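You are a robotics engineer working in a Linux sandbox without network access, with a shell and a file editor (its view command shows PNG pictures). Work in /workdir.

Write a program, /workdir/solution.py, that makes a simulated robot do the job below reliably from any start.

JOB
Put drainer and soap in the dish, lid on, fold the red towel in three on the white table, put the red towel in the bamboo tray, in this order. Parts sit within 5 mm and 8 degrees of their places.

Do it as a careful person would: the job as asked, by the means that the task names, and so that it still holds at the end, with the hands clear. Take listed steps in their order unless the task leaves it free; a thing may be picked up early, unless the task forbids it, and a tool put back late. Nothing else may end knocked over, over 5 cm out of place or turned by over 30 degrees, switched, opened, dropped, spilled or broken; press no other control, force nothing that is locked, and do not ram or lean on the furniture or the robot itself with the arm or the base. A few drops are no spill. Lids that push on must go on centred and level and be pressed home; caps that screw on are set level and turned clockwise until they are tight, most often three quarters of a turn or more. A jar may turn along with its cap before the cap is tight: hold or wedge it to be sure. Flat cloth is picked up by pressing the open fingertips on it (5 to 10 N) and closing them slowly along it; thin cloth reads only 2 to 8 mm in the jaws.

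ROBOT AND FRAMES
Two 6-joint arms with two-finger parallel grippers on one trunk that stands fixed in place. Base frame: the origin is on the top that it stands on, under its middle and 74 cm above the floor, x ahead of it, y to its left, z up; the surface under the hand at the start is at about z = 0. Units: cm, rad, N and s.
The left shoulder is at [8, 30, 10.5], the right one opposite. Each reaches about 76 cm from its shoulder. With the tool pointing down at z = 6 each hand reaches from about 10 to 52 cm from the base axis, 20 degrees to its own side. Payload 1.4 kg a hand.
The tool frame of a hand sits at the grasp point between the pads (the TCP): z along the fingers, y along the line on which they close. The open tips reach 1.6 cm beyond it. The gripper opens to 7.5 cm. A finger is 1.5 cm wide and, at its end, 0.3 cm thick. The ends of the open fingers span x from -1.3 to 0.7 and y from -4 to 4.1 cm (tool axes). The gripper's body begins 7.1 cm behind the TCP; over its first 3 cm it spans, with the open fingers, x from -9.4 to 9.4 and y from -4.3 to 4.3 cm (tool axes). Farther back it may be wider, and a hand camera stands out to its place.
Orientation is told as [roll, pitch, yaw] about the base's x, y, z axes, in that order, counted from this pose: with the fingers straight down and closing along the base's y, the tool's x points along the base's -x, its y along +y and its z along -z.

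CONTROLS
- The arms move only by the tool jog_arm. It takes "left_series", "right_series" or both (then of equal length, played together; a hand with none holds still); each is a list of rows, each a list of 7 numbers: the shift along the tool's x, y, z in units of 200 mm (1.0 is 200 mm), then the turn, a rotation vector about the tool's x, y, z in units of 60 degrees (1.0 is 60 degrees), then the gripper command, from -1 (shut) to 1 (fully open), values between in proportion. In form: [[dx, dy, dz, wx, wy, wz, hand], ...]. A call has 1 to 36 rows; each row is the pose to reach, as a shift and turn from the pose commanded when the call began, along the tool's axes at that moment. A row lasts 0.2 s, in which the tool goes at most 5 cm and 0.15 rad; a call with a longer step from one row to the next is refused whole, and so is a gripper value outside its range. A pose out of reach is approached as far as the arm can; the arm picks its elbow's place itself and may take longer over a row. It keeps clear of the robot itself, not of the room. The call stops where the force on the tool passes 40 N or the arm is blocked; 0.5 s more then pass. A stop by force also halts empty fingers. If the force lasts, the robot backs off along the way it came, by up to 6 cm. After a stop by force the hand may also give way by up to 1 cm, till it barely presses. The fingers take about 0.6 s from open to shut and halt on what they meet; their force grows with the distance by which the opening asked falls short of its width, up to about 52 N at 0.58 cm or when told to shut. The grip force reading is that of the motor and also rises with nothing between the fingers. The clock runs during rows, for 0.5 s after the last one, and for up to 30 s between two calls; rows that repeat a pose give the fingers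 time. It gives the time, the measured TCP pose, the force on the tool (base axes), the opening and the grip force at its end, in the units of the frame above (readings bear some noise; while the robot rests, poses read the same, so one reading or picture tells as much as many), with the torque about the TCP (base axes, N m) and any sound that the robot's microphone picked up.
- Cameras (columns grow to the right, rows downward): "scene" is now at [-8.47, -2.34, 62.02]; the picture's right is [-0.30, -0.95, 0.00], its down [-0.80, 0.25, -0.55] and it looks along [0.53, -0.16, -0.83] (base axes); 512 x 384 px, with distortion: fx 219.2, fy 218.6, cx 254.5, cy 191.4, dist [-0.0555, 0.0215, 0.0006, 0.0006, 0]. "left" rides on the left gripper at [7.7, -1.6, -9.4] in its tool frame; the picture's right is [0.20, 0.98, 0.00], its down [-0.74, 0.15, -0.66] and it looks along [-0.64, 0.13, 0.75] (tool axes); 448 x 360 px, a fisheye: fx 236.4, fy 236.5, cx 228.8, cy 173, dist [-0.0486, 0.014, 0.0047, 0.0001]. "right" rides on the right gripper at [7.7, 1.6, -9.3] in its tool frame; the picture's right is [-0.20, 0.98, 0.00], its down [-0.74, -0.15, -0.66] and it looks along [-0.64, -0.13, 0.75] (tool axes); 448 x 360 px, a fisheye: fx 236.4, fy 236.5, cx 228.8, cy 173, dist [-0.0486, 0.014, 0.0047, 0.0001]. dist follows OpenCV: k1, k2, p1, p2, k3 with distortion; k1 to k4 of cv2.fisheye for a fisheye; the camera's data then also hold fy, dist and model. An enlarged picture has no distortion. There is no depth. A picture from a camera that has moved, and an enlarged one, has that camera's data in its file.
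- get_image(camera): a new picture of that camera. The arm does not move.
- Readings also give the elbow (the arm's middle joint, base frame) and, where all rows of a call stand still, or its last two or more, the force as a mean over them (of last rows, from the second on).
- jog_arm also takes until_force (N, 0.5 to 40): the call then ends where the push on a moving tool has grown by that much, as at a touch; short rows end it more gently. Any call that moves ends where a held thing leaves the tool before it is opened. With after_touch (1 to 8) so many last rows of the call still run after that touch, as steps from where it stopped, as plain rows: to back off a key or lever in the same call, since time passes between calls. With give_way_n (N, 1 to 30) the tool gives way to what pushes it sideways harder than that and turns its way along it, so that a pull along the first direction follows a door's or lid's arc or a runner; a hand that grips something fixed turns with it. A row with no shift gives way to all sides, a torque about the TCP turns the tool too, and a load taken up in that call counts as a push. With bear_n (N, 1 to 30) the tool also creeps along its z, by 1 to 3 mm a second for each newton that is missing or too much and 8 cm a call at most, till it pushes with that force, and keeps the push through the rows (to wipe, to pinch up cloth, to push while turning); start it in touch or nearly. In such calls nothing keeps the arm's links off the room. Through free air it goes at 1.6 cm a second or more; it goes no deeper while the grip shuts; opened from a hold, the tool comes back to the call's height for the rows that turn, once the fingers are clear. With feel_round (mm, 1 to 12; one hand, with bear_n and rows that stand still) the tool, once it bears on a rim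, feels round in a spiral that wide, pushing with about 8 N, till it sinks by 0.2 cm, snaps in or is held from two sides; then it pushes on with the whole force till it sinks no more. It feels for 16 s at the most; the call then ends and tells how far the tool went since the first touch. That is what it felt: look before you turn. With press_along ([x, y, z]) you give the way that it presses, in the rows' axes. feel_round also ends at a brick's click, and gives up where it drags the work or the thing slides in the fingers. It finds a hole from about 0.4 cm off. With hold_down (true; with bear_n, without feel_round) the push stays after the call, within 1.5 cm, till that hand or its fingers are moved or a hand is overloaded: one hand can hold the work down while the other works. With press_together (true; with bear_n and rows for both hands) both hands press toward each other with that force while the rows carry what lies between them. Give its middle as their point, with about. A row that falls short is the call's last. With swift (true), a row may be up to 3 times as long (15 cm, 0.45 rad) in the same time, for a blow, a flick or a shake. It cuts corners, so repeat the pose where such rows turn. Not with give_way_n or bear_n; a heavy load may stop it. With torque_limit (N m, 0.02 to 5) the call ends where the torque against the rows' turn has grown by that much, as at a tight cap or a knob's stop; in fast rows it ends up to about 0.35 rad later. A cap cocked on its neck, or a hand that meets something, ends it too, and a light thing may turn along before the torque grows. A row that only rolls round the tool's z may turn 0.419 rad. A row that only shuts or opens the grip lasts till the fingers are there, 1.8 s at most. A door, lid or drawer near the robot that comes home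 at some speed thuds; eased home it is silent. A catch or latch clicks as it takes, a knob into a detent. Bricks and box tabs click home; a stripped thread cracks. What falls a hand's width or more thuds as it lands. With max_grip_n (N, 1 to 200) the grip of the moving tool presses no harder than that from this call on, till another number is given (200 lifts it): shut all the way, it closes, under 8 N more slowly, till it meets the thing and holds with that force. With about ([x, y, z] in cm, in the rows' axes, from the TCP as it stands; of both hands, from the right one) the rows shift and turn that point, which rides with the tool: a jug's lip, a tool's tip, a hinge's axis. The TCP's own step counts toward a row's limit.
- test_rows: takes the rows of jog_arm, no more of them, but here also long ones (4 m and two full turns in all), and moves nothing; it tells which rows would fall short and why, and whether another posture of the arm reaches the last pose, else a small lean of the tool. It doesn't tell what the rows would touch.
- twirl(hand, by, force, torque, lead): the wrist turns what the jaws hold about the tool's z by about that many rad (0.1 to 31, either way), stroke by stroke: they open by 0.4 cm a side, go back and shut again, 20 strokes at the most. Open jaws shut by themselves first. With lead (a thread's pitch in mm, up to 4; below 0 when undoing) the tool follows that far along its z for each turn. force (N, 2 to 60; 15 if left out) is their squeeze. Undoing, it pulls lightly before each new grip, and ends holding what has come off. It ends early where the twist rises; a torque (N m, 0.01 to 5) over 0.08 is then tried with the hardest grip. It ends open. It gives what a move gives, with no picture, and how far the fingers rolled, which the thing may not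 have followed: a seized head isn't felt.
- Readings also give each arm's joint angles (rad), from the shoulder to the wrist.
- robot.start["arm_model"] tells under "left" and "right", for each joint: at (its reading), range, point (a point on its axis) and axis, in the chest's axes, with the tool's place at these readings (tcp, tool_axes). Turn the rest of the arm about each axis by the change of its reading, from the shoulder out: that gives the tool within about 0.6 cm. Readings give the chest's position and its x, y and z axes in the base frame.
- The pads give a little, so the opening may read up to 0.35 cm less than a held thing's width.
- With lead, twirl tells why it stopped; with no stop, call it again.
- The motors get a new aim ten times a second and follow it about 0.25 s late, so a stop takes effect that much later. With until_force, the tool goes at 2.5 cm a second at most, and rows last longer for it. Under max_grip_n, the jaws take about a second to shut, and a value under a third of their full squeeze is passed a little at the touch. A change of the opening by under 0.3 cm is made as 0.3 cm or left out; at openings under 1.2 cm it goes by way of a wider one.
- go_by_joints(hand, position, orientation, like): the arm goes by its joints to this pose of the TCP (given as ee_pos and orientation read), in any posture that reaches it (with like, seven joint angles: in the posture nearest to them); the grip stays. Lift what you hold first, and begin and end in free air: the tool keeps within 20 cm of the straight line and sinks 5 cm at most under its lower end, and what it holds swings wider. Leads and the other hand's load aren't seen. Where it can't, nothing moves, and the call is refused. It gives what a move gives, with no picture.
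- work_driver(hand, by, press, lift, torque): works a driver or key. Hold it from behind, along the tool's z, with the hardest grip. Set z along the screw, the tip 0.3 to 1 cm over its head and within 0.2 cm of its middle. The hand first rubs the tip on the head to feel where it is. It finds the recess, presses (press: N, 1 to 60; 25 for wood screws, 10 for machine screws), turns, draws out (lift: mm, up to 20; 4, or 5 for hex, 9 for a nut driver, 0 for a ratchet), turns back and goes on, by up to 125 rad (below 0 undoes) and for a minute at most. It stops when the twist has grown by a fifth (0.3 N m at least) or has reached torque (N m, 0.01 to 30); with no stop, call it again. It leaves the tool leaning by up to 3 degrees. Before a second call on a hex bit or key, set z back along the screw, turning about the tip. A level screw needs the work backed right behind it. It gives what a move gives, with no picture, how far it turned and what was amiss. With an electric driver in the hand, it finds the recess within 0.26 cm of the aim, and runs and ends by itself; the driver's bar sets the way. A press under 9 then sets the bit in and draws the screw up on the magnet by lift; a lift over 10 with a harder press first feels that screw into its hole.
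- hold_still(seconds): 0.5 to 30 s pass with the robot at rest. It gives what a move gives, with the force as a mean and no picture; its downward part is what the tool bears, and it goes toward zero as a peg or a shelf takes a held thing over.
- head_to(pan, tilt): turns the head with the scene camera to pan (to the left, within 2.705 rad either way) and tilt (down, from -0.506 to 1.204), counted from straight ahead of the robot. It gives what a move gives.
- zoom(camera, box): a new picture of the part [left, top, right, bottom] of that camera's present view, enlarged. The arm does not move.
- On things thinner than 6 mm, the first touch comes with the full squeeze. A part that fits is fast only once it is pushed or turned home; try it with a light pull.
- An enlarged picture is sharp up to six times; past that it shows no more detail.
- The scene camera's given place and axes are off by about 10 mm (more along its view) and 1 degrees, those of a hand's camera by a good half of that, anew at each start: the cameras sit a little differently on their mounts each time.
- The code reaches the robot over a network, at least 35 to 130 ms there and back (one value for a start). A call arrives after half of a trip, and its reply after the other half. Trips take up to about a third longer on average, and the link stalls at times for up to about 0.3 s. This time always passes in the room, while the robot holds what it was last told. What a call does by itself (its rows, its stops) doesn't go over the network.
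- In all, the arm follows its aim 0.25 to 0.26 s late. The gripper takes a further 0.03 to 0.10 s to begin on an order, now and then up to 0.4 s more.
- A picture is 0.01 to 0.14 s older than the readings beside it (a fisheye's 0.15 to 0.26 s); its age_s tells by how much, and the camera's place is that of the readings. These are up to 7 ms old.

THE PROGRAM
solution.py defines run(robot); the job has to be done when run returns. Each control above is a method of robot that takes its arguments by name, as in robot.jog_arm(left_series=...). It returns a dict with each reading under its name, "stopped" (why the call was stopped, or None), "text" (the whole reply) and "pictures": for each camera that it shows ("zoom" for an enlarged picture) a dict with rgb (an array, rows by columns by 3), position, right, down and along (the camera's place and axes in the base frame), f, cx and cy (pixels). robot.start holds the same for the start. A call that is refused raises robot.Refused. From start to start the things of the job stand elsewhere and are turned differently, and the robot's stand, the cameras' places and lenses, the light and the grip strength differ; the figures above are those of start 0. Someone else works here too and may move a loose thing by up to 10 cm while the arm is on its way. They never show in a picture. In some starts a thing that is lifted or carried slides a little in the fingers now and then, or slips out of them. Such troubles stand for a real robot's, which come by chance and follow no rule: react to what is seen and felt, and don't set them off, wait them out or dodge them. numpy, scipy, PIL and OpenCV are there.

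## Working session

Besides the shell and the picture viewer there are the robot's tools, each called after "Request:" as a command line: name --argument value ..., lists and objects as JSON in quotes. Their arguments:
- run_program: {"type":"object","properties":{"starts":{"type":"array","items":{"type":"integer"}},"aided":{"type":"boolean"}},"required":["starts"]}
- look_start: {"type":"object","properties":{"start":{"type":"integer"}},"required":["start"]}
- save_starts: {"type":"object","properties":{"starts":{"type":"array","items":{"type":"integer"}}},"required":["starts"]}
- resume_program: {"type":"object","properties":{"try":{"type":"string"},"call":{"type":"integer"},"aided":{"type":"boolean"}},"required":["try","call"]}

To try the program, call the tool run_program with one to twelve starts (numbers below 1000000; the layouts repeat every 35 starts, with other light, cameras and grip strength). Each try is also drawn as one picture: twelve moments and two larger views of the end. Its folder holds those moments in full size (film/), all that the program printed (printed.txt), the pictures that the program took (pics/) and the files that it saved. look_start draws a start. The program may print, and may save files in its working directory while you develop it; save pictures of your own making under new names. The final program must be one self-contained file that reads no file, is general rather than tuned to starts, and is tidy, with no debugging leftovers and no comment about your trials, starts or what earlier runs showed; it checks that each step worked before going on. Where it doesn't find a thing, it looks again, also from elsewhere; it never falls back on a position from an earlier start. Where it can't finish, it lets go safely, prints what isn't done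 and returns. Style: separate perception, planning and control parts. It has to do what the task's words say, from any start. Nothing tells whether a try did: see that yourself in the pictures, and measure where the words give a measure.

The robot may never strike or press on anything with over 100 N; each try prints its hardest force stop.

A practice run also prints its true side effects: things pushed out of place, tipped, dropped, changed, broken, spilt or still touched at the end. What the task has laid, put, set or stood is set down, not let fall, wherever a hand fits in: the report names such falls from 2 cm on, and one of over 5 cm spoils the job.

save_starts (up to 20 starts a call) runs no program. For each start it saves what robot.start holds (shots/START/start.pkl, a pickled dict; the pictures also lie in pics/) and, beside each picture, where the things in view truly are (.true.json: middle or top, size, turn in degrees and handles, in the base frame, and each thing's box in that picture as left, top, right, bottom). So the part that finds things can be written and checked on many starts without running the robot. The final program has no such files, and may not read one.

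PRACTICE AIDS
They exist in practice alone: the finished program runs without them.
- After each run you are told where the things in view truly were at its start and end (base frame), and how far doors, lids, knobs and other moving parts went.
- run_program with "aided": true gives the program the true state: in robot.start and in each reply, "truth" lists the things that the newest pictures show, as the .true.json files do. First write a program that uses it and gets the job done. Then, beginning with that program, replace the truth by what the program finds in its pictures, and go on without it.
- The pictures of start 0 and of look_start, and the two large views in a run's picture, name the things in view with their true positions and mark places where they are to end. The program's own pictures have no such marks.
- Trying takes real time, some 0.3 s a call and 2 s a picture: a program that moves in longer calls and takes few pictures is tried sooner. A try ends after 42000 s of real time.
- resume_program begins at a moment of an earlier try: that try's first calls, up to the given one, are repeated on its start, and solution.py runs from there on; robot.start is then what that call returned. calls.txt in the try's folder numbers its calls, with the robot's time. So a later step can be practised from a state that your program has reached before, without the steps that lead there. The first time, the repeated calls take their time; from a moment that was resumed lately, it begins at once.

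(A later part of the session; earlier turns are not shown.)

```bash
cd /workdir/dev && cat src/60_job.py
```

```text
# ======================================================================================================================
# The job: getting about and looking round
# ======================================================================================================================

class Workplace:
    """The robot at its table: moves the hands through free air and keeps the scene up to date."""

    HEAD_TILT = 1.0

    def __init__(self, robot):
        self.arms = Arms(robot)
        self.eyes = Eyes(self.arms)
        self.scene = None
        self.pan = None

    def begin(self):
        """Draws both arms back, sets the scene camera right and finds the table."""
        self.play({hand: np.linspace(self.arms.joints(hand), PARKED, 30) for hand in HANDS}, OPEN)
        self.turn_head(0.0)
        if not self.eyes.calibrate_scene():
            self.eyes.calibrate_scene()
        self.scene = Scene(find_table(self.eyes.look("scene")))
        note('table', self.scene.table[0], np.degrees(yaw_of(self.scene.table)), self.eyes.correction['scene'])

    def turn_head(self, pan):
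        if pan != self.pan:
            self.arms.call("head_to", pan=pan, tilt=self.HEAD_TILT)
            self.pan = pan

    def play(self, paths, opening):
        """Moves the arms together along paths of joint angles."""
        count = int(max(rows_needed(hand, path)[-1] for hand, path in paths.items())) + 1
        poses = {hand: [(*forward(hand, joints), opening) for joints in spread_over(hand, path, count)]
                 for hand, path in paths.items()}
        if not self.arms.follow(poses):
            raise Failed("an arm was stopped on its way")
        for hand in self.arms.unsure & set(paths):
            self.arms.resync(hand, paths[hand])

    def travel(self, hand, joints, opening, scene=None):
        """Takes an empty hand to these joint angles, round all that is known to be in the way."""
        if joints is None or joint_room(joints) < 0:
            raise Failed(f"the {hand} hand cannot reach its aim")
        self.arms.check_aim(hand)
        start, other = inverse(hand, *self.arms.aim[hand]), other_hand(hand)
        start = self.arms.joints(hand) if joint_room(start) < -0.05 else start
        if np.abs(joints - start).max() > 0.03:
            path = joint_path(hand, start, joints, opening, Obstacles(scene or self.scene),
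                              arm_spheres(other, self.arms.joints(other), OPEN))
            if path is None:
                raise Failed(f"the {hand} arm finds no free way")
            self.play({hand: path}, opening)

    def park(self, swing=0.0):
        """Draws the arms back, swung outward by this angle, the one that is farther from there first."""
        goal = PARKED - [swing, 0, 0, 0, 0, 0]
        for hand in sorted(HANDS, key=lambda hand: -np.abs(self.arms.joints(hand) - goal).sum()):
            self.travel(hand, goal, OPEN)

    def viewpoints(self):
        """Brings one camera after another into place: the head's past the arms, then those of the hands."""
        for swing, pan in ((0.0, 0.0), (0.9, 0.0), (-0.5, 0.0), (0.9, -0.6), (0.9, 0.6)):
            self.park(swing)
            self.turn_head(pan)
            yield "scene"
        for hand, swing in itertools.product(HANDS[::-1], (0.8, 0.0, -0.8)):
            self.park()
            self.travel(hand, LOOKOUT - [swing, 0, 0, 0, 0, 0], OPEN)
            yield hand

    def survey(self, needed, optional=()):
        """Finds the towel and these things, the needed ones from as many viewpoints as it takes."""
        missing = [shape for shape in THINGS if shape in (*needed, *optional)]
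        for count, camera in enumerate(self.viewpoints()):
            whole = self.eyes.look(camera)
            for shape in list(missing):
                pose = find_thing(self.eyes, camera, whole, shape, self.scene)
                if pose is not None:
                    self.scene.poses[shape] = pose
                    missing.remove(shape)
            if count == 0:
                self.scene.cloth = cloth_points(whole, self.scene.table)
                self.scene.clutter = find_clutter(whole, self.scene)
            if not set(missing) & set(needed):
                return
        raise Failed(f"the {missing[0].name} is nowhere to be seen")


# ======================================================================================================================
# The job: the soap dish
# ======================================================================================================================

class Assembly:
    """Puts the drainer, the soap and the lid in their places."""

    ORDER = (DRAINER, SOAP, LID)
    GRIP_FORCE = 25

    def __init__(self, workplace):
        self.place, self.arms, self.eyes = workplace, workplace.arms, workplace.eyes
        self.held, self.misses = None, 0

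    def run(self, seated=0):
        """Moves one part after another until both a hand's camera and the head's show them all in their places."""
        scene = self.place.scene
        for _ in range(24):
            shape = next((later for later in self.ORDER[:seated:-1] if scene.on_dish(later)), self.ORDER[seated])
            try:
                error = self.move(shape, shape is self.ORDER[seated] and not scene.on_dish(LID))
            except Failed as reason:
                note('failed', reason)
                error = self.let_go()
            self.look()
            note('seat error', shape.name, scene.seat_error(shape), error, truth_error(shape))
            tolerance = HANDLING[shape].tolerance
            if error is not None and self.close_enough((error + scene.seat_error(shape)) / 2, tolerance):
                seated += 1
            while not all(map(self.still_seated, self.ORDER[:seated])) and not scene.on_dish(LID):
                seated -= 1
            if seated == len(self.ORDER):
                return
        raise Failed(f"the {self.ORDER[seated].name} is not in its place")

    def look(self):
        """Finds the dish and those parts that no other one covers."""
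        self.place.survey((LID,), (DISH,))
        if not self.place.scene.on_dish(LID):
            self.place.survey((SOAP, DISH), (DRAINER,))
            if not self.place.scene.on_dish(SOAP):
                self.place.survey((DRAINER,))

    @staticmethod
    def close_enough(error, limit):
        return np.linalg.norm(error[:2]) < limit and abs(error[2]) < limit / 4

    def still_seated(self, shape):
        return self.close_enough(self.place.scene.seat_error(shape), 0.9)

    def move(self, shape, into_dish):
        """Takes a part to the dish or to a spare place. If it now sits in the dish, tells how far off it is."""
        scene = self.place.scene
        free = shape is LID or (self.misses < 3 and (scene.in_dish(shape) or not scene.on_dish(shape)))
        transfer = free and plan_transfer(shape, scene, into_dish)
        if not transfer:
            return self.make_room(shape)
        note('plan', shape.name, transfer.hand, np.arccos(-transfer.grip[1][2, 2]), transfer.width, transfer.into_dish)
        dish = self.preview(transfer) if shape is LID and transfer.into_dish else None
        self.take(shape, transfer)
        return self.seat(shape, dish) if transfer.into_dish else self.set_aside(shape, transfer.goal)

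    def make_room(self, shape):
        """For a part that can't be moved as things stand: takes the lid away, or draws the part into the clear."""
        scene, self.misses = self.place.scene, 0
        if shape is LID:
            raise Failed("no hand can move the lid")
        lid_is_near = distance(scene.poses[LID][0], scene.poses[DISH][0]) < 12.5
        if lid_is_near and (scene.in_dish(shape) or room_round(shape, scene) > 2.5):
            self.move(LID, False)
        else:
            self.nudge(shape, *plan_nudge(shape, scene))

    def nudge(self, shape, hand, rot, shift):
        """Presses the shut fingers on the part and draws it along."""
        scene = self.place.scene
        note('nudge', shape.name, hand, np.arccos(-rot[2, 2]), shift)
        touching = tcp_for(raised(scene.poses[shape], shape.height)[0], rot), rot
        self.place.travel(hand, inverse(hand, *raised(touching, HOVER)), OPEN)
        seen = fit_by_hand(self.eyes.look(hand), shape, scene.poses, 2.0, ASKEW, sure=0.3)
        touching = tcp_for(placed(shape.height * UP, seen), rot), rot
        self.arms.set_jaws([hand], 0.0)
        self.arms.settle({hand: raised(touching, 0.8)}, shift=1.0)
        path = [within_reach(hand, (touching[0] + share * (shift - 0.5 * UP), rot)) for share in np.linspace(0, 1.3, 6)]
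        self.arms.follow({hand: [pressing(hand, pose, 7.0) for pose in path[:1] + path]}, shift=0.8)
        note('nudged', self.arms.pose(hand)[0] - touching[0], self.arms.reading[hand + '_wrist_force'])
        self.arms.settle({hand: within_reach(hand, raised(self.arms.pose(hand), HOVER))}, shift=1.5)

    def preview(self, transfer):
        """The dish as the hand sees it from where it will hold the lid, which then hides most of it."""
        hand, scene = transfer.hand, transfer.scene
        high, low = (compose((at_height(transfer.goal[0], height), transfer.goal[1]), transfer.grip)
                     for height in (HANDLING[LID].over_dish, ABOVE_RIM))
        self.place.travel(hand, inverse(hand, *high), OPEN, scene)
        self.arms.settle({hand: low})
        return fit_by_hand(self.eyes.look(hand), DISH, scene.poses, 2.0)

    def take(self, shape, transfer):
        """Grips the part where the hand's camera shows it, and lifts it."""
        hand, poses, start = transfer.hand, dict(transfer.scene.poses), transfer.scene.poses[shape]
        self.misses += 1
        if transfer.scene.in_dish(shape):
            transfer.grip = raised(transfer.grip, max(ABOVE_RIM - lowest_tip(compose(start, transfer.grip)), 0))
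        self.place.travel(hand, reaching(hand, raised(compose(start, transfer.grip), HOVER), 0.3), OPEN, transfer.scene)
        self.straddle(transfer, poses)
        self.arms.set_jaws([hand], 0.0, max_grip_n=self.GRIP_FORCE)
        self.held = transfer
        if not self.holding():
            self.release()
            raise Failed(f"the fingers did not close on the {shape.name}")
        near_dish, self.misses = distance(start[0], poses[DISH][0]) < 12, 0
        height = HANDLING[shape].over_dish if near_dish else HANDLING[shape].carry_height
        self.arms.settle({hand: raised(self.arms.pose(hand), height - start[0][2])})
        transfer.grip = compose(inverted(self.in_hand(shape, self.eyes.look(hand), poses[DISH])), self.arms.pose(hand))

    def straddle(self, transfer, poses):
        """Centres the open fingers over the part by the hand's camera, and lowers them to either side of it."""
        shape, hand, trim = transfer.shape, transfer.hand, np.zeros(3)
        spread = ASKEW if transfer.scene.on_dish(shape) else IN_AIR
        for count in range(6):
            poses[shape] = fit_by_hand(self.eyes.look(hand), shape, poses, 0.0 if count else 2.0, spread)
            goal = compose(poses[shape], transfer.grip)
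            sideways = at_height(goal[0] - self.arms.pose(hand)[0], 0.0) @ goal[1][:, 1]
            if count and abs(sideways) < 0.22 * (transfer.opening - transfer.width):
                break
            trim = self.arms.approach(hand, (*raised(goal, 1.8), transfer.opening), trim, shift=2.0)
        for _ in range(3):
            trim = self.arms.approach(hand, goal, trim, shift=2.0)
            miss = np.linalg.norm(self.arms.pose(hand)[0] - goal[0])
            note('at grip', self.arms.pose(hand)[0] - goal[0], count)
            if miss < 0.45:
                break
        if miss > 0.9:
            self.arms.settle({hand: within_reach(hand, raised(self.arms.pose(hand), HOVER))})
            raise Failed(f"the fingers do not get round the {shape.name}")

    def holding(self):
        note('width', self.arms.width(self.held.hand), self.arms.reading[self.held.hand + '_gripper_force'])
        return abs(self.arms.width(self.held.hand) - self.held.width) < 0.7

    def held_pose(self):
        return compose(self.arms.pose(self.held.hand), inverted(self.held.grip))

    def in_hand(self, shape, view, dish):
        """Where the picture shows the part that is in the fingers."""
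        if not self.holding():
            raise Failed(f"the {shape.name} has slipped")
        return fit_by_hand(view, shape, {**self.held.scene.poses, shape: self.held_pose(), DISH: dish}, 0.0, IN_HAND)

    def carry(self, shape, goal):
        held = self.held
        path = carry_path(shape, held.hand, held.grip, self.held_pose(), goal, held.scene, most_lean=0.12)
        if path is None:
            raise Failed(f"there is no way to carry the {shape.name}")
        if not self.arms.follow({held.hand: path}, shift=3.0):
            raise Failed(f"carrying the {shape.name} was cut short")

    def seat(self, shape, previewed):
        """Carries the part over the dish, lines it up by the hand's camera, sets it down and looks how it sits."""
        transfer, handling = self.held, HANDLING[shape]
        hand, dish = transfer.hand, previewed or transfer.scene.poses[DISH]
        self.carry(shape, (at_height(transfer.goal[0], handling.over_dish), transfer.goal[1]))
        stage, trim = 0, np.zeros(3)
        for count in range(16):
            view = self.eyes.look(hand)
            part = self.in_hand(shape, view, dish)
            dish = fit_by_hand(view, DISH, {DISH: previewed or dish, shape: part}, 0.0 if count or previewed else 1.6,
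                               REVISITED if previewed else NEXT_SIGHT if count else FIRST_SIGHT)
            tool, off = self.arms.pose(hand), distance(compose(inverted(dish), part)[0], (0, 0))
            note('relative', compose(inverted(dish), part)[0], np.degrees(wrap(yaw_of(part) - yaw_of(dish), np.pi)), 'true', truth_error(shape))
            stage = stage + 1 if off < (0.5, 0.2, 0.2)[stage] + 0.015 * count else 0
            if stage == 3:
                break
            bottom = max(SEAT[shape] - 0.05, ABOVE_RIM - lowest_tip(compose(inverted(part), tool)))
            goal = lined_up(tool, part, dish, (handling.last_check + 1.0, handling.last_check, bottom)[stage])
            trim = self.arms.approach(hand, goal, trim * [1, 1, stage < 2], shift=0.8)
        else:
            raise Failed(f"the {shape.name} cannot be lined up")
        if shape is LID:
            self.rock(hand, goal)
        self.release()
        self.place.scene.poses[shape] = transfer.goal
        return seating_error(self.eyes.look(hand), shape, dish)

    def rock(self, hand, pose):
        """Presses lightly and goes round in a small circle, so that the lid finds its way over the rim."""
        middle, rot = pressing(hand, forward(hand, reaching(hand, pose, 0.16)), 2.5)
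        ring = 0.42 * at_height(direction(np.arange(0, 7.1, 0.785)), 0)
        self.arms.track({hand: [within_reach(hand, (middle + step, rot)) for step in (0, *ring, 0)]})

    def set_aside(self, shape, goal):
        self.carry(shape, (at_height(goal[0], HANDLING[shape].carry_height), goal[1]))
        self.arms.settle({self.held.hand: compose(raised(goal, -0.3), self.held.grip)}, shift=1.0)
        self.release()
        self.place.scene.poses[shape] = goal

    def release(self):
        """Opens the fingers and lifts them; where something keeps them from opening, tries again a little higher."""
        hand, self.held = self.held.hand, None
        opening = min(self.arms.width(hand) + 1.9, OPEN)
        for _ in range(4):
            self.arms.set_jaws([hand], opening)
            if self.arms.width(hand) > opening - 0.7:
                break
            note('blocked', self.arms.width(hand))
            self.arms.set_jaws([hand], 0.0)
            self.arms.settle({hand: raised(self.arms.pose(hand), 0.35)})
        self.arms.settle({hand: raised(self.arms.pose(hand), HOVER)}, shift=1.5, max_grip_n=200)

    def let_go(self):
        """After a mishap: sets down what is still in the fingers, on a free place nearby."""
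        if self.held and self.arms.width(self.held.hand) > 1.0:
            shape, now = self.held.shape, self.held_pose()
            scene = replace(self.held.scene, poses={**self.held.scene.poses, shape: now})
            for xy in spare_places(shape, scene, now[0])[:20]:
                try:
                    return self.set_aside(shape, standing(xy, yaw_of(now)))
                except Failed:
                    continue
        if self.held:
            self.release()
```

```bash
cd /workdir/dev && cat src/10_head.py src/20_geom.py src/30_control.py src/50_plan.py
```

```text
"""Assemble the soap dish, fold the towel in three and lay it in the tray.

Lengths are in cm and angles in rad, in the robot's base frame. A pose is a pair (position, rotation matrix).
The file has five parts: geometry, control, perception, planning and the job itself.
"""
import itertools
import re
from contextlib import suppress
from dataclasses import dataclass, field, replace
from functools import partial

import cv2
import numpy as np
from scipy import ndimage
from scipy.optimize import least_squares
from scipy.spatial.transform import Rotation

HANDS = ("left", "right")
SIDE = {"left": 1.0, "right": -1.0}
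UP = np.array([0.0, 0.0, 1.0])


class Failed(Exception):
    """A step did not work out."""


# ======================================================================================================================
# Geometry and the model of the arms
# ======================================================================================================================

DOWN = np.diag([-1.0, 1.0, -1.0])
OPEN = 7.5
TIP = np.array([0.1, 0.0, 1.6])
SHOULDER_HEIGHT, SHOULDER_OUT = 10.48, 2.0
UPPER_ARM, FOREARM, WRIST, ELBOW_BEND = 26.4, 25.23, 7.4, 0.2403
WRIST_TO_TCP = np.array([4.41, 0.0, 16.63])
LIMITS = np.array([[-2.58, 3.02], [-1.536, 2.059], [0.5, 3.054], [-1.536, 1.536], [0.035, 3.107], [-2.059, 2.059]])
DEAD_BAND = np.array([0.006, 0.013, 0.010, 0.011, 0.002, 0.006])
STIFFNESS = np.array([8000.0, 8000.0, 8000.0, 1000.0, 1000.0, 1000.0])
PARKED = np.array([0.0, -0.62, 1.42, 1.0, np.pi / 2, 0.0])
OUT_OF_THE_WAY = np.array([0.0, -0.62, 0.0, 0.0, np.pi / 2, 0.0])
LOOKOUT = np.array([0.0, 0.1, 1.25, 1.5, np.pi / 2, 0.0])
POLE_RADIUS, FOOT_RADIUS, FOOT_HEIGHT = 2.2, 5.0, 6.5

# Spheres that cover an arm: link (0 base, 1 upper arm, 2 forearm, 3 wrist, 4 tool), place in its frame, radius.
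ARM_SPHERES = np.array([
    [0, 0, 0, 2, 6], [0, 0, 0, 6, 5.9], [0, 1.9, 0, 9.1, 5.9], [0, 0, 7, 0, 3], [0, 1.3, -7.7, 1.1, 4.7],
    [1, 0, 0, 5.5, 4.8], [1, 0, 0, 14, 3.6], [1, 0, 0, 21, 4.4], [1, 0, 0, 26.4, 5],
    [2, -3, -1.5, 6, 4.3], [2, -2.1, 0.5, 12, 3], [2, -2, 0.5, 17, 2.8], [2, -1.8, 0.5, 22, 2.6],
    [3, -0.6, -1, -0.4, 3.5], [3, -0.6, -1, 5.6, 3], [3, -7.4, 0, 7.2, 3.1],
    [4, -4.4, 0, -14.3, 3.2], [4, -4.4, 0, -10, 3.2], [4, -8.4, 4, -8.5, 2], [4, -8.4, -4, -8.5, 2],
    [4, -0.8, 3.3, -8.3, 1.9], [4, -0.8, -3.3, -8.3, 1.9], [4, 3.5, -0.8, -10.5, 1.3], [4, 7.9, -1.7, -10.5, 2.2]])
LINK = ARM_SPHERES[:, 0].astype(int)
RADII = ARM_SPHERES[:, 4]
OWN_BODY = np.flatnonzero((LINK == 0) | ((LINK == 1) & (ARM_SPHERES[:, 3] < 18)))
OWN_HAND = np.flatnonzero(LINK >= 3)


def turn_about(axis, angle):
    """Rotation matrices about a base axis (0, 1, 2) for an angle or an array of them."""
    angle = np.asarray(angle, float)
    first, second = (axis + 1) % 3, (axis + 2) % 3
    out = np.zeros(angle.shape + (3, 3))
    out[..., axis, axis] = 1.0
    out[..., first, first] = out[..., second, second] = np.cos(angle)
    out[..., second, first] = np.sin(angle)
    out[..., first, second] = -np.sin(angle)
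    return out


def rotation_vector(rot):
    return Rotation.from_matrix(rot).as_rotvec()


def rotation_matrix(vector):
    return Rotation.from_rotvec(vector).as_matrix()


def unit(vector):
    return np.asarray(vector, float) / np.linalg.norm(vector, axis=-1, keepdims=True)


def heading(vector):
    return np.arctan2(vector[..., 1], vector[..., 0])


def direction(angle):
    return np.stack([np.cos(angle), np.sin(angle)], -1)


def normal(vector):
    """A plane vector turned left by a right angle."""
    return np.stack([-vector[..., 1], vector[..., 0]], -1)


def wrap(angle, period=2 * np.pi):
    return (angle + period / 2) % period - period / 2


def at_height(xy, z):
    xy = np.asarray(xy, float)[..., :2]
    return np.concatenate([xy, np.broadcast_to(z, xy.shape[:-1])[..., None]], -1)


def tool_axes(yaw, tilt=0.0, toward=None):
    """The fingers down and turned by yaw, then swung up by tilt so that they point to the heading `toward`."""
    toward = yaw if toward is None else toward
    return turn_about(2, toward) @ turn_about(1, -np.asarray(tilt)) @ turn_about(2, np.asarray(yaw) - toward) @ DOWN


def standing(xy, yaw, height=0.0):
    return at_height(xy, height), turn_about(2, yaw)


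def yaw_of(pose):
    return heading(pose[1][..., 0])


def placed(points, pose):
    return pose[0] + points @ pose[1].T


def compose(outer, inner):
    return placed(inner[0], outer), outer[1] @ inner[1]


def inverted(pose):
    return -pose[0] @ pose[1], pose[1].T


def raised(pose, by):
    return pose[0] + by * UP, pose[1]


def distance(first, second):
    """How far apart two places are, seen from above."""
    return np.linalg.norm(np.asarray(first, float)[..., :2] - np.asarray(second, float)[..., :2], axis=-1)


def square_grid(centre, half, step):
    line = np.arange(-half, half + step / 2, step)
    return np.asarray(centre, float)[:2] + np.stack(np.meshgrid(line, line), -1)


def every(*choices):
    """All combinations of one value from each of these, a row for each."""
    return np.array(list(itertools.product(*choices)))


def hinge(value):
    return np.maximum(value, 0)


def at_site(sites, ahead, across):
    """A point given in the axes of a site, which is a place on the table with a heading: (x, y, yaw)."""
    along = direction(sites[..., 2])
    return sites[..., :2] + np.asarray(ahead)[..., None] * along + np.asarray(across)[..., None] * normal(along)


def site_between(left, right):
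    return np.append((left[:2] + right[:2]) / 2, heading(normal(right - left)))


def blend(first, second, share):
    """The pose that lies this share of the way from the first to the second."""
    turn = rotation_vector(first[1].T @ second[1])
    return first[0] + (second[0] - first[0]) * share, first[1] @ rotation_matrix(turn * share)


def tip_of(pose):
    """The point between the fingertips."""
    return pose[0] + pose[1] @ TIP


def tcp_for(tip, rot):
    return np.asarray(tip, float) - rot @ TIP


def arm_base(hand):
    return np.array([6.0, 30.0 * SIDE[hand], 0.0])


def bearing(hand, point):
    return heading(np.asarray(point, float)[..., :2] - arm_base(hand)[:2])


def link_frames(hand, joints):
    """Origins and axes of the five links, the tool last, for one set of joint angles or an array of them."""
    q = np.moveaxis(np.asarray(joints, float), -1, 0)
    base = turn_about(2, -SIDE[hand] * q[0])
    upper = base @ turn_about(1, q[1])
    fore = base @ turn_about(1, q[1] + q[2] - ELBOW_BEND)
    wrist = base @ turn_about(1, q[1] + q[2] + q[3])
    tool = wrist @ turn_about(0, -SIDE[hand] * (q[4] - np.pi / 2)) @ turn_about(2, -SIDE[hand] * q[5])
    shoulder = arm_base(hand) + SHOULDER_HEIGHT * UP + SHOULDER_OUT * base[..., 0]
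    elbow = shoulder + UPPER_ARM * upper[..., 2]
    knuckle = elbow + FOREARM * fore[..., 2]
    tcp = knuckle + WRIST * wrist[..., 2] + tool @ WRIST_TO_TCP
    origins = np.stack([np.broadcast_to(arm_base(hand), tcp.shape), shoulder, elbow, knuckle, tcp], -2)
    return origins, np.stack([base, upper, fore, wrist, tool], -3)


def forward(hand, joints):
    origins, axes = link_frames(hand, joints)
    return origins[..., 4, :], axes[..., 4, :, :]


def inverse(hand, position, rot):
    """Joint angles (elbow up) for one pose or an array of them; NaN where the arm is too short."""
    wrist = position - rot @ WRIST_TO_TCP - arm_base(hand) - SHOULDER_HEIGHT * UP
    azimuth = heading(wrist)
    local = turn_about(2, -azimuth) @ rot
    pitch = np.arctan2(local[..., 0, 2], local[..., 2, 2]) % (2 * np.pi)
    sideways = -np.arcsin(np.clip(local[..., 1, 2], -1, 1))
    roll = np.arctan2(local[..., 1, 0], local[..., 1, 1])
    out = np.hypot(wrist[..., 0], wrist[..., 1]) - SHOULDER_OUT - WRIST * np.sin(pitch)
    up = wrist[..., 2] - WRIST * np.cos(pitch)
    cosine = (out ** 2 + up ** 2 - UPPER_ARM ** 2 - FOREARM ** 2) / (2 * UPPER_ARM * FOREARM)
    cosine = np.where(np.abs(cosine) <= 1, cosine, np.nan)
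    elbow = np.arccos(cosine)
    shoulder = np.arctan2(out, up) - np.arctan2(FOREARM * np.sin(elbow), UPPER_ARM + FOREARM * cosine)
    return np.stack([-SIDE[hand] * azimuth, shoulder, elbow + ELBOW_BEND, pitch - shoulder - elbow - ELBOW_BEND,
                     np.pi / 2 - SIDE[hand] * sideways, -SIDE[hand] * roll], -1)


def joint_room(joints):
    """How far the joints are from their nearest end; negative where the pose is out of reach."""
    return np.nan_to_num(np.minimum(joints - LIMITS[:, 0], LIMITS[:, 1] - joints).min(-1), nan=-1.0)


def pose_room(hand, position, rot):
    return joint_room(inverse(hand, position, rot))


def falls_short(hand, pose, farther, higher):
    """Whether the pose would be out of reach if it were so much farther out and higher."""
    return pose_room(hand, pose[0] + at_height(farther * direction(bearing(hand, pose[0])), higher), pose[1]) < 0.02


def leaning(hand, pose, by):
    """The pose with the fingers swung outward, away from the arm's base."""
    return pose[0], rotation_matrix(-by * at_height(normal(direction(bearing(hand, pose[0]))), 0.0)) @ pose[1]


def reaching(hand, pose, most_lean):
    """Joint angles for a pose, with the tool leaning outward as little as it has to; None if that is too much."""
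    options = (inverse(hand, *leaning(hand, pose, lean)) for lean in np.arange(0, most_lean + 1e-6, 0.02))
    return next((joints for joints in options if joint_room(joints) > 0.02), None)


def within_limits(joints, room):
    return np.clip(joints, LIMITS[:, 0] + room, LIMITS[:, 1] - room)


def within_reach(hand, pose):
    """The pose with the tool leaning outward as far as it has to or, if that is no help, with a joint at its end."""
    joints = reaching(hand, pose, 0.6)
    joints = within_limits(inverse(hand, *pose[:2]), 0.02) if joints is None else joints
    return pose if np.isnan(joints).any() else forward(hand, joints)


def pressing(hand, pose, force):
    """The command with which the soft joints press the fingertips, at rest at this pose, down with this force."""
    joints = inverse(hand, *pose[:2])
    levers = (tip_of(forward(hand, joints + 1e-4 * np.eye(6))) - tip_of(forward(hand, joints)))[:, 2] / 1e-4
    return (*forward(hand, within_limits(joints - force * levers / STIFFNESS, 0.01)), *pose[2:])


def arm_spheres(hand, joints, opening=0.0):
    """Centres and radii of spheres that cover the arm; the last eight are the fingers, the very last two their tips."""
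    origins, axes = link_frames(hand, np.nan_to_num(joints))
    half = opening / 2
    fingers = np.array([[x, side * (half + y), z, radius] for x, y, z, radius in
                        ((-2.6, 1.0, -5.5, 1.7), (-1.5, 0.7, -3.0, 1.3), (-0.7, 0.4, -0.8, 1.0), (-0.3, 0.1, 0.9, 0.7))
                        for side in (-1, 1)])
    places = np.vstack([ARM_SPHERES[:, 1:4] * [1, SIDE[hand], 1], fingers[:, :3]])
    links = np.append(LINK, [4] * len(fingers))
    centres = origins[..., links, :] + np.einsum("...kab,kb->...ka", axes[..., links, :, :], places)
    return centres, np.append(RADII, fingers[:, 3])


def sphere_gap(first, second):
    apart = np.linalg.norm(first[0][..., :, None, :] - second[0][..., None, :, :], axis=-1)
    return (apart - first[1][:, None] - second[1]).min((-1, -2))


def body_gap(points):
    """How far points near the table are from the arms' base plates and the camera pole."""
    plates = np.abs(np.abs(points[..., :2]) - (6, 30)) - (4.5, 10.5)
    return np.minimum(np.linalg.norm(np.maximum(plates, 0), axis=-1), distance(points, (0, 0)) - 5.5)


def own_gap(spheres):
    """The least gap between an arm's hand and its own base, and between the arm and the camera pole."""
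    centres, radii = spheres
    hand = np.append(OWN_HAND, np.arange(len(RADII), len(radii)))
    to_base = sphere_gap((centres[..., hand, :], radii[hand]), (centres[..., OWN_BODY, :], radii[OWN_BODY]))
    pole = np.where(centres[..., 2] - radii < FOOT_HEIGHT, FOOT_RADIUS, POLE_RADIUS)
    return np.minimum(to_base, (np.hypot(centres[..., 0], centres[..., 1]) - radii - pole).min(-1))


# ======================================================================================================================
# Control
# ======================================================================================================================

class Arms:
    """Moves the arms along paths of poses and keeps track of the pose and opening that each one was last told."""

    ROWS, ROW_SHIFT, ROW_TURN = 36, 4.9, 0.147
    SWING = np.array([0.7, 1, 1, 1, 1, 0.7])

    def __init__(self, robot):
        self.robot = robot
        self.reading = robot.start
        self.aim = {hand: self.pose(hand) for hand in HANDS}
        self.opening = {hand: OPEN if self.width(hand) > 1 else 0.0 for hand in HANDS}
        self.unsure = set()  # the hands whose command is known only from their readings

    def pose(self, hand):
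        turned = Rotation.from_euler("xyz", self.reading[f"{hand}_orientation"]).as_matrix()
        return np.array(self.reading[f"{hand}_ee_pos"], float), turned @ DOWN

    def joints(self, hand):
        return np.delete(self.reading[f"{hand}_joint angles"], 2)

    def width(self, hand):
        return self.reading[f"{hand}_width"]

    def call(self, control, **arguments):
        try:
            reply = getattr(self.robot, control)(**arguments)
        except self.robot.Refused as reason:
            raise Failed(f"the robot refused {control}: {reason}") from reason
        if "left_ee_pos" in reply:
            self.reading = reply
        return reply

    def steps(self, paths, shift, turn):
        """Cuts paths of equal length into rows that both hands can play together."""
        rows = {hand: [] for hand in paths}
        last = {hand: (*self.aim[hand], self.opening[hand]) for hand in paths}
        for points in zip(*paths.values()):
            goals = {hand: (np.asarray(p[0], float), p[1], p[2] if len(p) > 2 else last[hand][2])
                     for hand, p in zip(paths, points)}
            count = max(max(np.linalg.norm(goal[0] - last[hand][0]) / shift,
                            np.linalg.norm(rotation_vector(last[hand][1].T @ goal[1])) / turn, 1)
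                        for hand, goal in goals.items())
            count = int(np.ceil(count))
            for hand, goal in goals.items():
                rows[hand] += [(*blend(last[hand], goal, (k + 1) / count), goal[2]) for k in range(count)]
            last = goals
        return rows

    def eased(self, hand, rows):
        """The rows with a start and a stop that take one swing of the hanging towel, and so don't set it swinging."""
        rows = [(*self.aim[hand], rows[0][2])] + rows
        progress = np.cumsum(np.convolve(np.ones(len(rows) - 1), self.SWING / self.SWING.sum()))
        index = np.minimum(progress.astype(int), len(rows) - 2)
        return [(*blend(rows[k], rows[k + 1], share), rows[k + 1][2]) for k, share in zip(index, progress - index)]

    def follow(self, paths, shift=ROW_SHIFT, turn=ROW_TURN, ease=False, **options):
        """Plays paths of (position, rotation[, opening]); tells whether the hands got to their ends."""
        rows = self.steps(paths, shift, turn)
        if ease:
            rows = {hand: self.eased(hand, series) for hand, series in rows.items()}
        for _ in range(8):
            done = self.jog({hand: series[:self.ROWS] for hand, series in rows.items()}, **options)
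            rows = self.steps({hand: series[done:] for hand, series in rows.items()}, self.ROW_SHIFT, self.ROW_TURN)
            if not done or not any(rows.values()):
                return done > 0
        return False

    def jog(self, rows, **options):
        """Plays one call, which ends where a row falls short. Gives the number of rows played; 0 after a mishap."""
        before = {hand: self.joints(hand) for hand in rows}
        series = {f"{hand}_series": [self.encode(hand, *row) for row in rows[hand]] for hand in rows}
        reply = self.call("jog_arm", **series, **options)
        short = re.search(r"out of reach.*?row (\d+)", reply["text"])
        done = int(short[1]) if short else max(map(len, rows.values()))
        for hand, path in rows.items():
            self.aim[hand], self.opening[hand] = path[done - 1][:2], path[0 if reply["stopped"] else done - 1][2]
            if reply["stopped"] or f"{hand} hand out of reach" in reply["text"]:
                self.resync(hand, [before[hand], self.joints(hand)])
        miss = max(np.linalg.norm(self.aim[hand][0] - path[done - 1][0]) for hand, path in rows.items())
        return 0 if reply["stopped"] or miss > 2.5 else done

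    def encode(self, hand, position, rot, opening):
        start, axes = self.aim[hand]
        row = [*(axes.T @ (position - start) / 20), *(rotation_vector(axes.T @ rot) / (np.pi / 3)),
               np.clip(2 * opening / OPEN - 1, -1, 1)]
        return [float(value) for value in row]

    def resync(self, hand, way):
        """Works out the command from the readings: having come this way, each joint trails it by its friction."""
        lead = np.zeros(6)
        for step in np.diff(way, axis=0):
            lead = np.clip(lead + step, -DEAD_BAND, DEAD_BAND)
        self.aim[hand] = forward(hand, self.joints(hand) + lead)
        self.unsure.add(hand)

    def check_aim(self, hand):
        """A hand that rests in free air is where it was told to be."""
        if np.linalg.norm(self.aim[hand][0] - self.pose(hand)[0]) > 2.5:
            note('LAG', hand, self.aim[hand][0] - self.pose(hand)[0])
            self.resync(hand, [self.joints(hand)])

    def go(self, goals, **options):
        return self.follow({hand: [goal] for hand, goal in goals.items()}, **options)

    def set_jaws(self, hands, opening, **options):
        return self.go({hand: (*self.aim[hand], opening) for hand in hands}, **options)

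    def overshoot(self, hand, pose):
        """The command that brings the readings to this pose in spite of the joints' friction."""
        joints = reaching(hand, pose, 0.16)
        if joints is None:
            raise Failed(f"the {hand} hand cannot reach its aim")
        return (*forward(hand, joints + DEAD_BAND * np.clip((joints - self.joints(hand)) / 0.004, -1, 1)), *pose[2:])

    def leading(self, hand, path):
        """The commands that keep the readings on a path of poses in spite of the joints' friction."""
        commands, last = [], self.joints(hand)
        lead = np.nan_to_num(inverse(hand, *self.aim[hand]) - last)
        for joints in (inverse(hand, *pose) for pose in path):
            lead, last = np.clip(lead + DEAD_BAND * (joints - last) / 0.004, -DEAD_BAND, DEAD_BAND), joints
            commands.append(forward(hand, joints + lead))
        return commands

    def track(self, paths, **options):
        """Like `follow`, with the readings, rather than the command, on the paths."""
        return self.follow({hand: self.leading(hand, path) for hand, path in paths.items()}, **options)

    def settle(self, goals, shift=2.0, **options):
        """A short, straight move that ends with the readings, rather than the command, at the goals."""
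        return self.go({hand: self.overshoot(hand, goal) for hand, goal in goals.items()}, shift=shift, **options)

    def approach(self, hand, goal, trim, shift=1.0):
        """One of a series of short moves in free air. `trim` makes up for earlier misses; gives the next trim."""
        self.settle({hand: (goal[0] + trim, *goal[1:])}, shift)
        return np.clip(trim + 0.45 * (goal[0] - self.pose(hand)[0]), -0.5, 0.5)

    def insist(self, hand, goal):
        """Makes up for the joints' give under a steady load, by commanding them on by what they lag."""
        for _ in range(3):
            lag = np.clip(np.nan_to_num(inverse(hand, *goal) - self.joints(hand)), -0.09, 0.09)
            joints = within_limits(inverse(hand, *self.aim[hand]) + lag, 0.02)
            if np.all(np.abs(lag) < DEAD_BAND + 0.008) or joint_room(joints) < 0:
                return
            if not self.go({hand: forward(hand, joints)}, shift=1.0, turn=0.04):
                return


# ======================================================================================================================
# Planning
# ======================================================================================================================

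class Obstacles:
    """What stands on the table, as upright blocks: x, y, yaw, half length, half width, corner radius and height."""

    def __init__(self, scene, without=()):
        rows = [(*xy, 0, 6, 6, 6, 12) for xy in scene.clutter]
        rows += [(x, y, 0, 1.3, 1.3, 1.3, z) for x, y, z in scene.cloth]
        for shape, pose in scene.poses.items():
            if shape not in without:
                x, y, z = pose[0]
                rows.append((x, y, yaw_of(pose), *shape.half, 0.2 * shape.half.min(), z + shape.points[:, 2].max()))
                rows.append((x, y, 0, 1, 1, 1, z + shape.height))
        self.blocks = np.array([*rows, self.wall(scene)], float)

    @staticmethod
    def wall(scene):
        """The block of the wall at the tray's end of the table."""
        middle, along = scene.table[0][:2], scene.table[1][:2, 0]
        along = along * np.sign(along @ (scene.poses[TRAY][0][:2] - middle) if TRAY in scene.poses else along[1])
        return (*(middle + along * (TABLE_HALF[0] + 50)), heading(along), 51, 150, 1, 200)

    def gap(self, centres, radii):
        """The least gap between the blocks and a set of spheres, or each of an array of such sets."""
        x, y, yaw, half_length, half_width, radius, height = self.blocks.T
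        dx, dy = centres[..., :1] - x, centres[..., 1:2] - y
        along = np.abs(dx * np.cos(yaw) + dy * np.sin(yaw)) - half_length + radius
        across = np.abs(dy * np.cos(yaw) - dx * np.sin(yaw)) - half_width + radius
        side = np.hypot(np.maximum(along, 0), np.maximum(across, 0)) + np.minimum(np.maximum(along, across), 0) - radius
        top = centres[..., 2:] - height
        apart = np.hypot(np.maximum(side, 0), np.maximum(top, 0)) + np.minimum(np.maximum(side, top), 0)
        return (apart.min(-1) - radii).min(-1)

    def arm_gap(self, hand, joints, opening):
        """The least gap between an arm and the blocks, the robot itself or, but for the fingers, the table."""
        centres, radii = arm_spheres(hand, joints, opening)
        table = (centres[..., 7:-6, 2] - radii[7:-6]).min(-1)
        return np.minimum(np.minimum(self.gap(centres[..., 7:, :], radii[7:]), table), own_gap((centres, radii)))

    def clearance(self, hand, poses, opening, room=0.08):
        """The arm's least gap for each of an array of tool poses; negative for those that are out of reach."""
        joints = inverse(hand, *poses)
        in_reach, gaps = joint_room(joints) > room, np.full(joints.shape[:-1], -1.0)
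        gaps[in_reach] = self.arm_gap(hand, joints[in_reach], opening)
        return gaps


def other_hand(hand):
    return HANDS[1 - HANDS.index(hand)]


RAISED = np.array([PARKED[1:5], [0.0, 1.45, 1.2, np.pi / 2], [0.45, 1.1, 0.95, np.pi / 2]])


def joint_path(hand, start, goal, opening, obstacles, other):
    """The shortest roomy one of a few ways through free air, else the roomiest, as a row of joint angles; or None."""
    def vias(joints):
        above = [reaching(hand, raised(forward(hand, joints), by), 0.6) for by in (5, 12)]
        return [via for via in above if via is not None] + [np.array([joints[0], *high, joints[5]]) for high in RAISED]

    ways = [[start, *first, *second, goal] for first in [[], *zip(vias(start))] for second in [[], *zip(vias(goal))]]
    best = (-2.0, None)
    for way in sorted(ways, key=lambda way: np.linalg.norm(np.diff(way, axis=0), axis=1).sum()):
        path = np.vstack([start, resample(way, (np.abs(np.diff(way, axis=0)).max(1) / 0.04).astype(int) + 1)])
        spheres = arm_spheres(hand, path, opening)
        tips = spheres[0][:, -2:]
        gaps = np.min([obstacles.arm_gap(hand, path, opening), sphere_gap(spheres, other) - 2, tips[..., 2].min(1)], 0)
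        gone = np.append(0, np.cumsum(np.linalg.norm(np.diff(tips[:, 0], axis=0), axis=1)))
        wanted = np.minimum(np.minimum(gaps[0] + 0.15 * gone, gaps[-1] + 0.15 * (gone[-1] - gone)) - 0.4, 2.5)
        best = max(best, ((gaps - wanted).min(), path), key=lambda option: option[0])
        if best[0] >= 0:
            break
    return best[1]


def rows_needed(hand, path):
    """For each point of a path of joint angles, how many rows it takes to get there."""
    tcps, rots = forward(hand, path)
    turns = np.linalg.norm(rotation_vector(np.swapaxes(rots[:-1], 1, 2) @ rots[1:]), axis=1)
    shifts = np.linalg.norm(np.diff(tcps, axis=0), axis=1)
    return np.append(0, np.cumsum(np.maximum(np.maximum(turns / Arms.ROW_TURN, shifts / Arms.ROW_SHIFT), 1e-6))) * 1.06


def spread_over(hand, path, count):
    """So many points of a path of joint angles, equally far apart in rows."""
    rows = rows_needed(hand, path)
    return np.stack([np.interp(np.linspace(0, rows[-1], count + 1)[1:], rows, column) for column in path.T], 1)


def resample(corners, counts):
    """Points along a polyline, so many to each leg; the first corner is left out."""
    corners = np.array(corners, float)
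    return np.concatenate([np.linspace(a, b, n + 1)[1:] for a, b, n in zip(corners, corners[1:], counts)])
```

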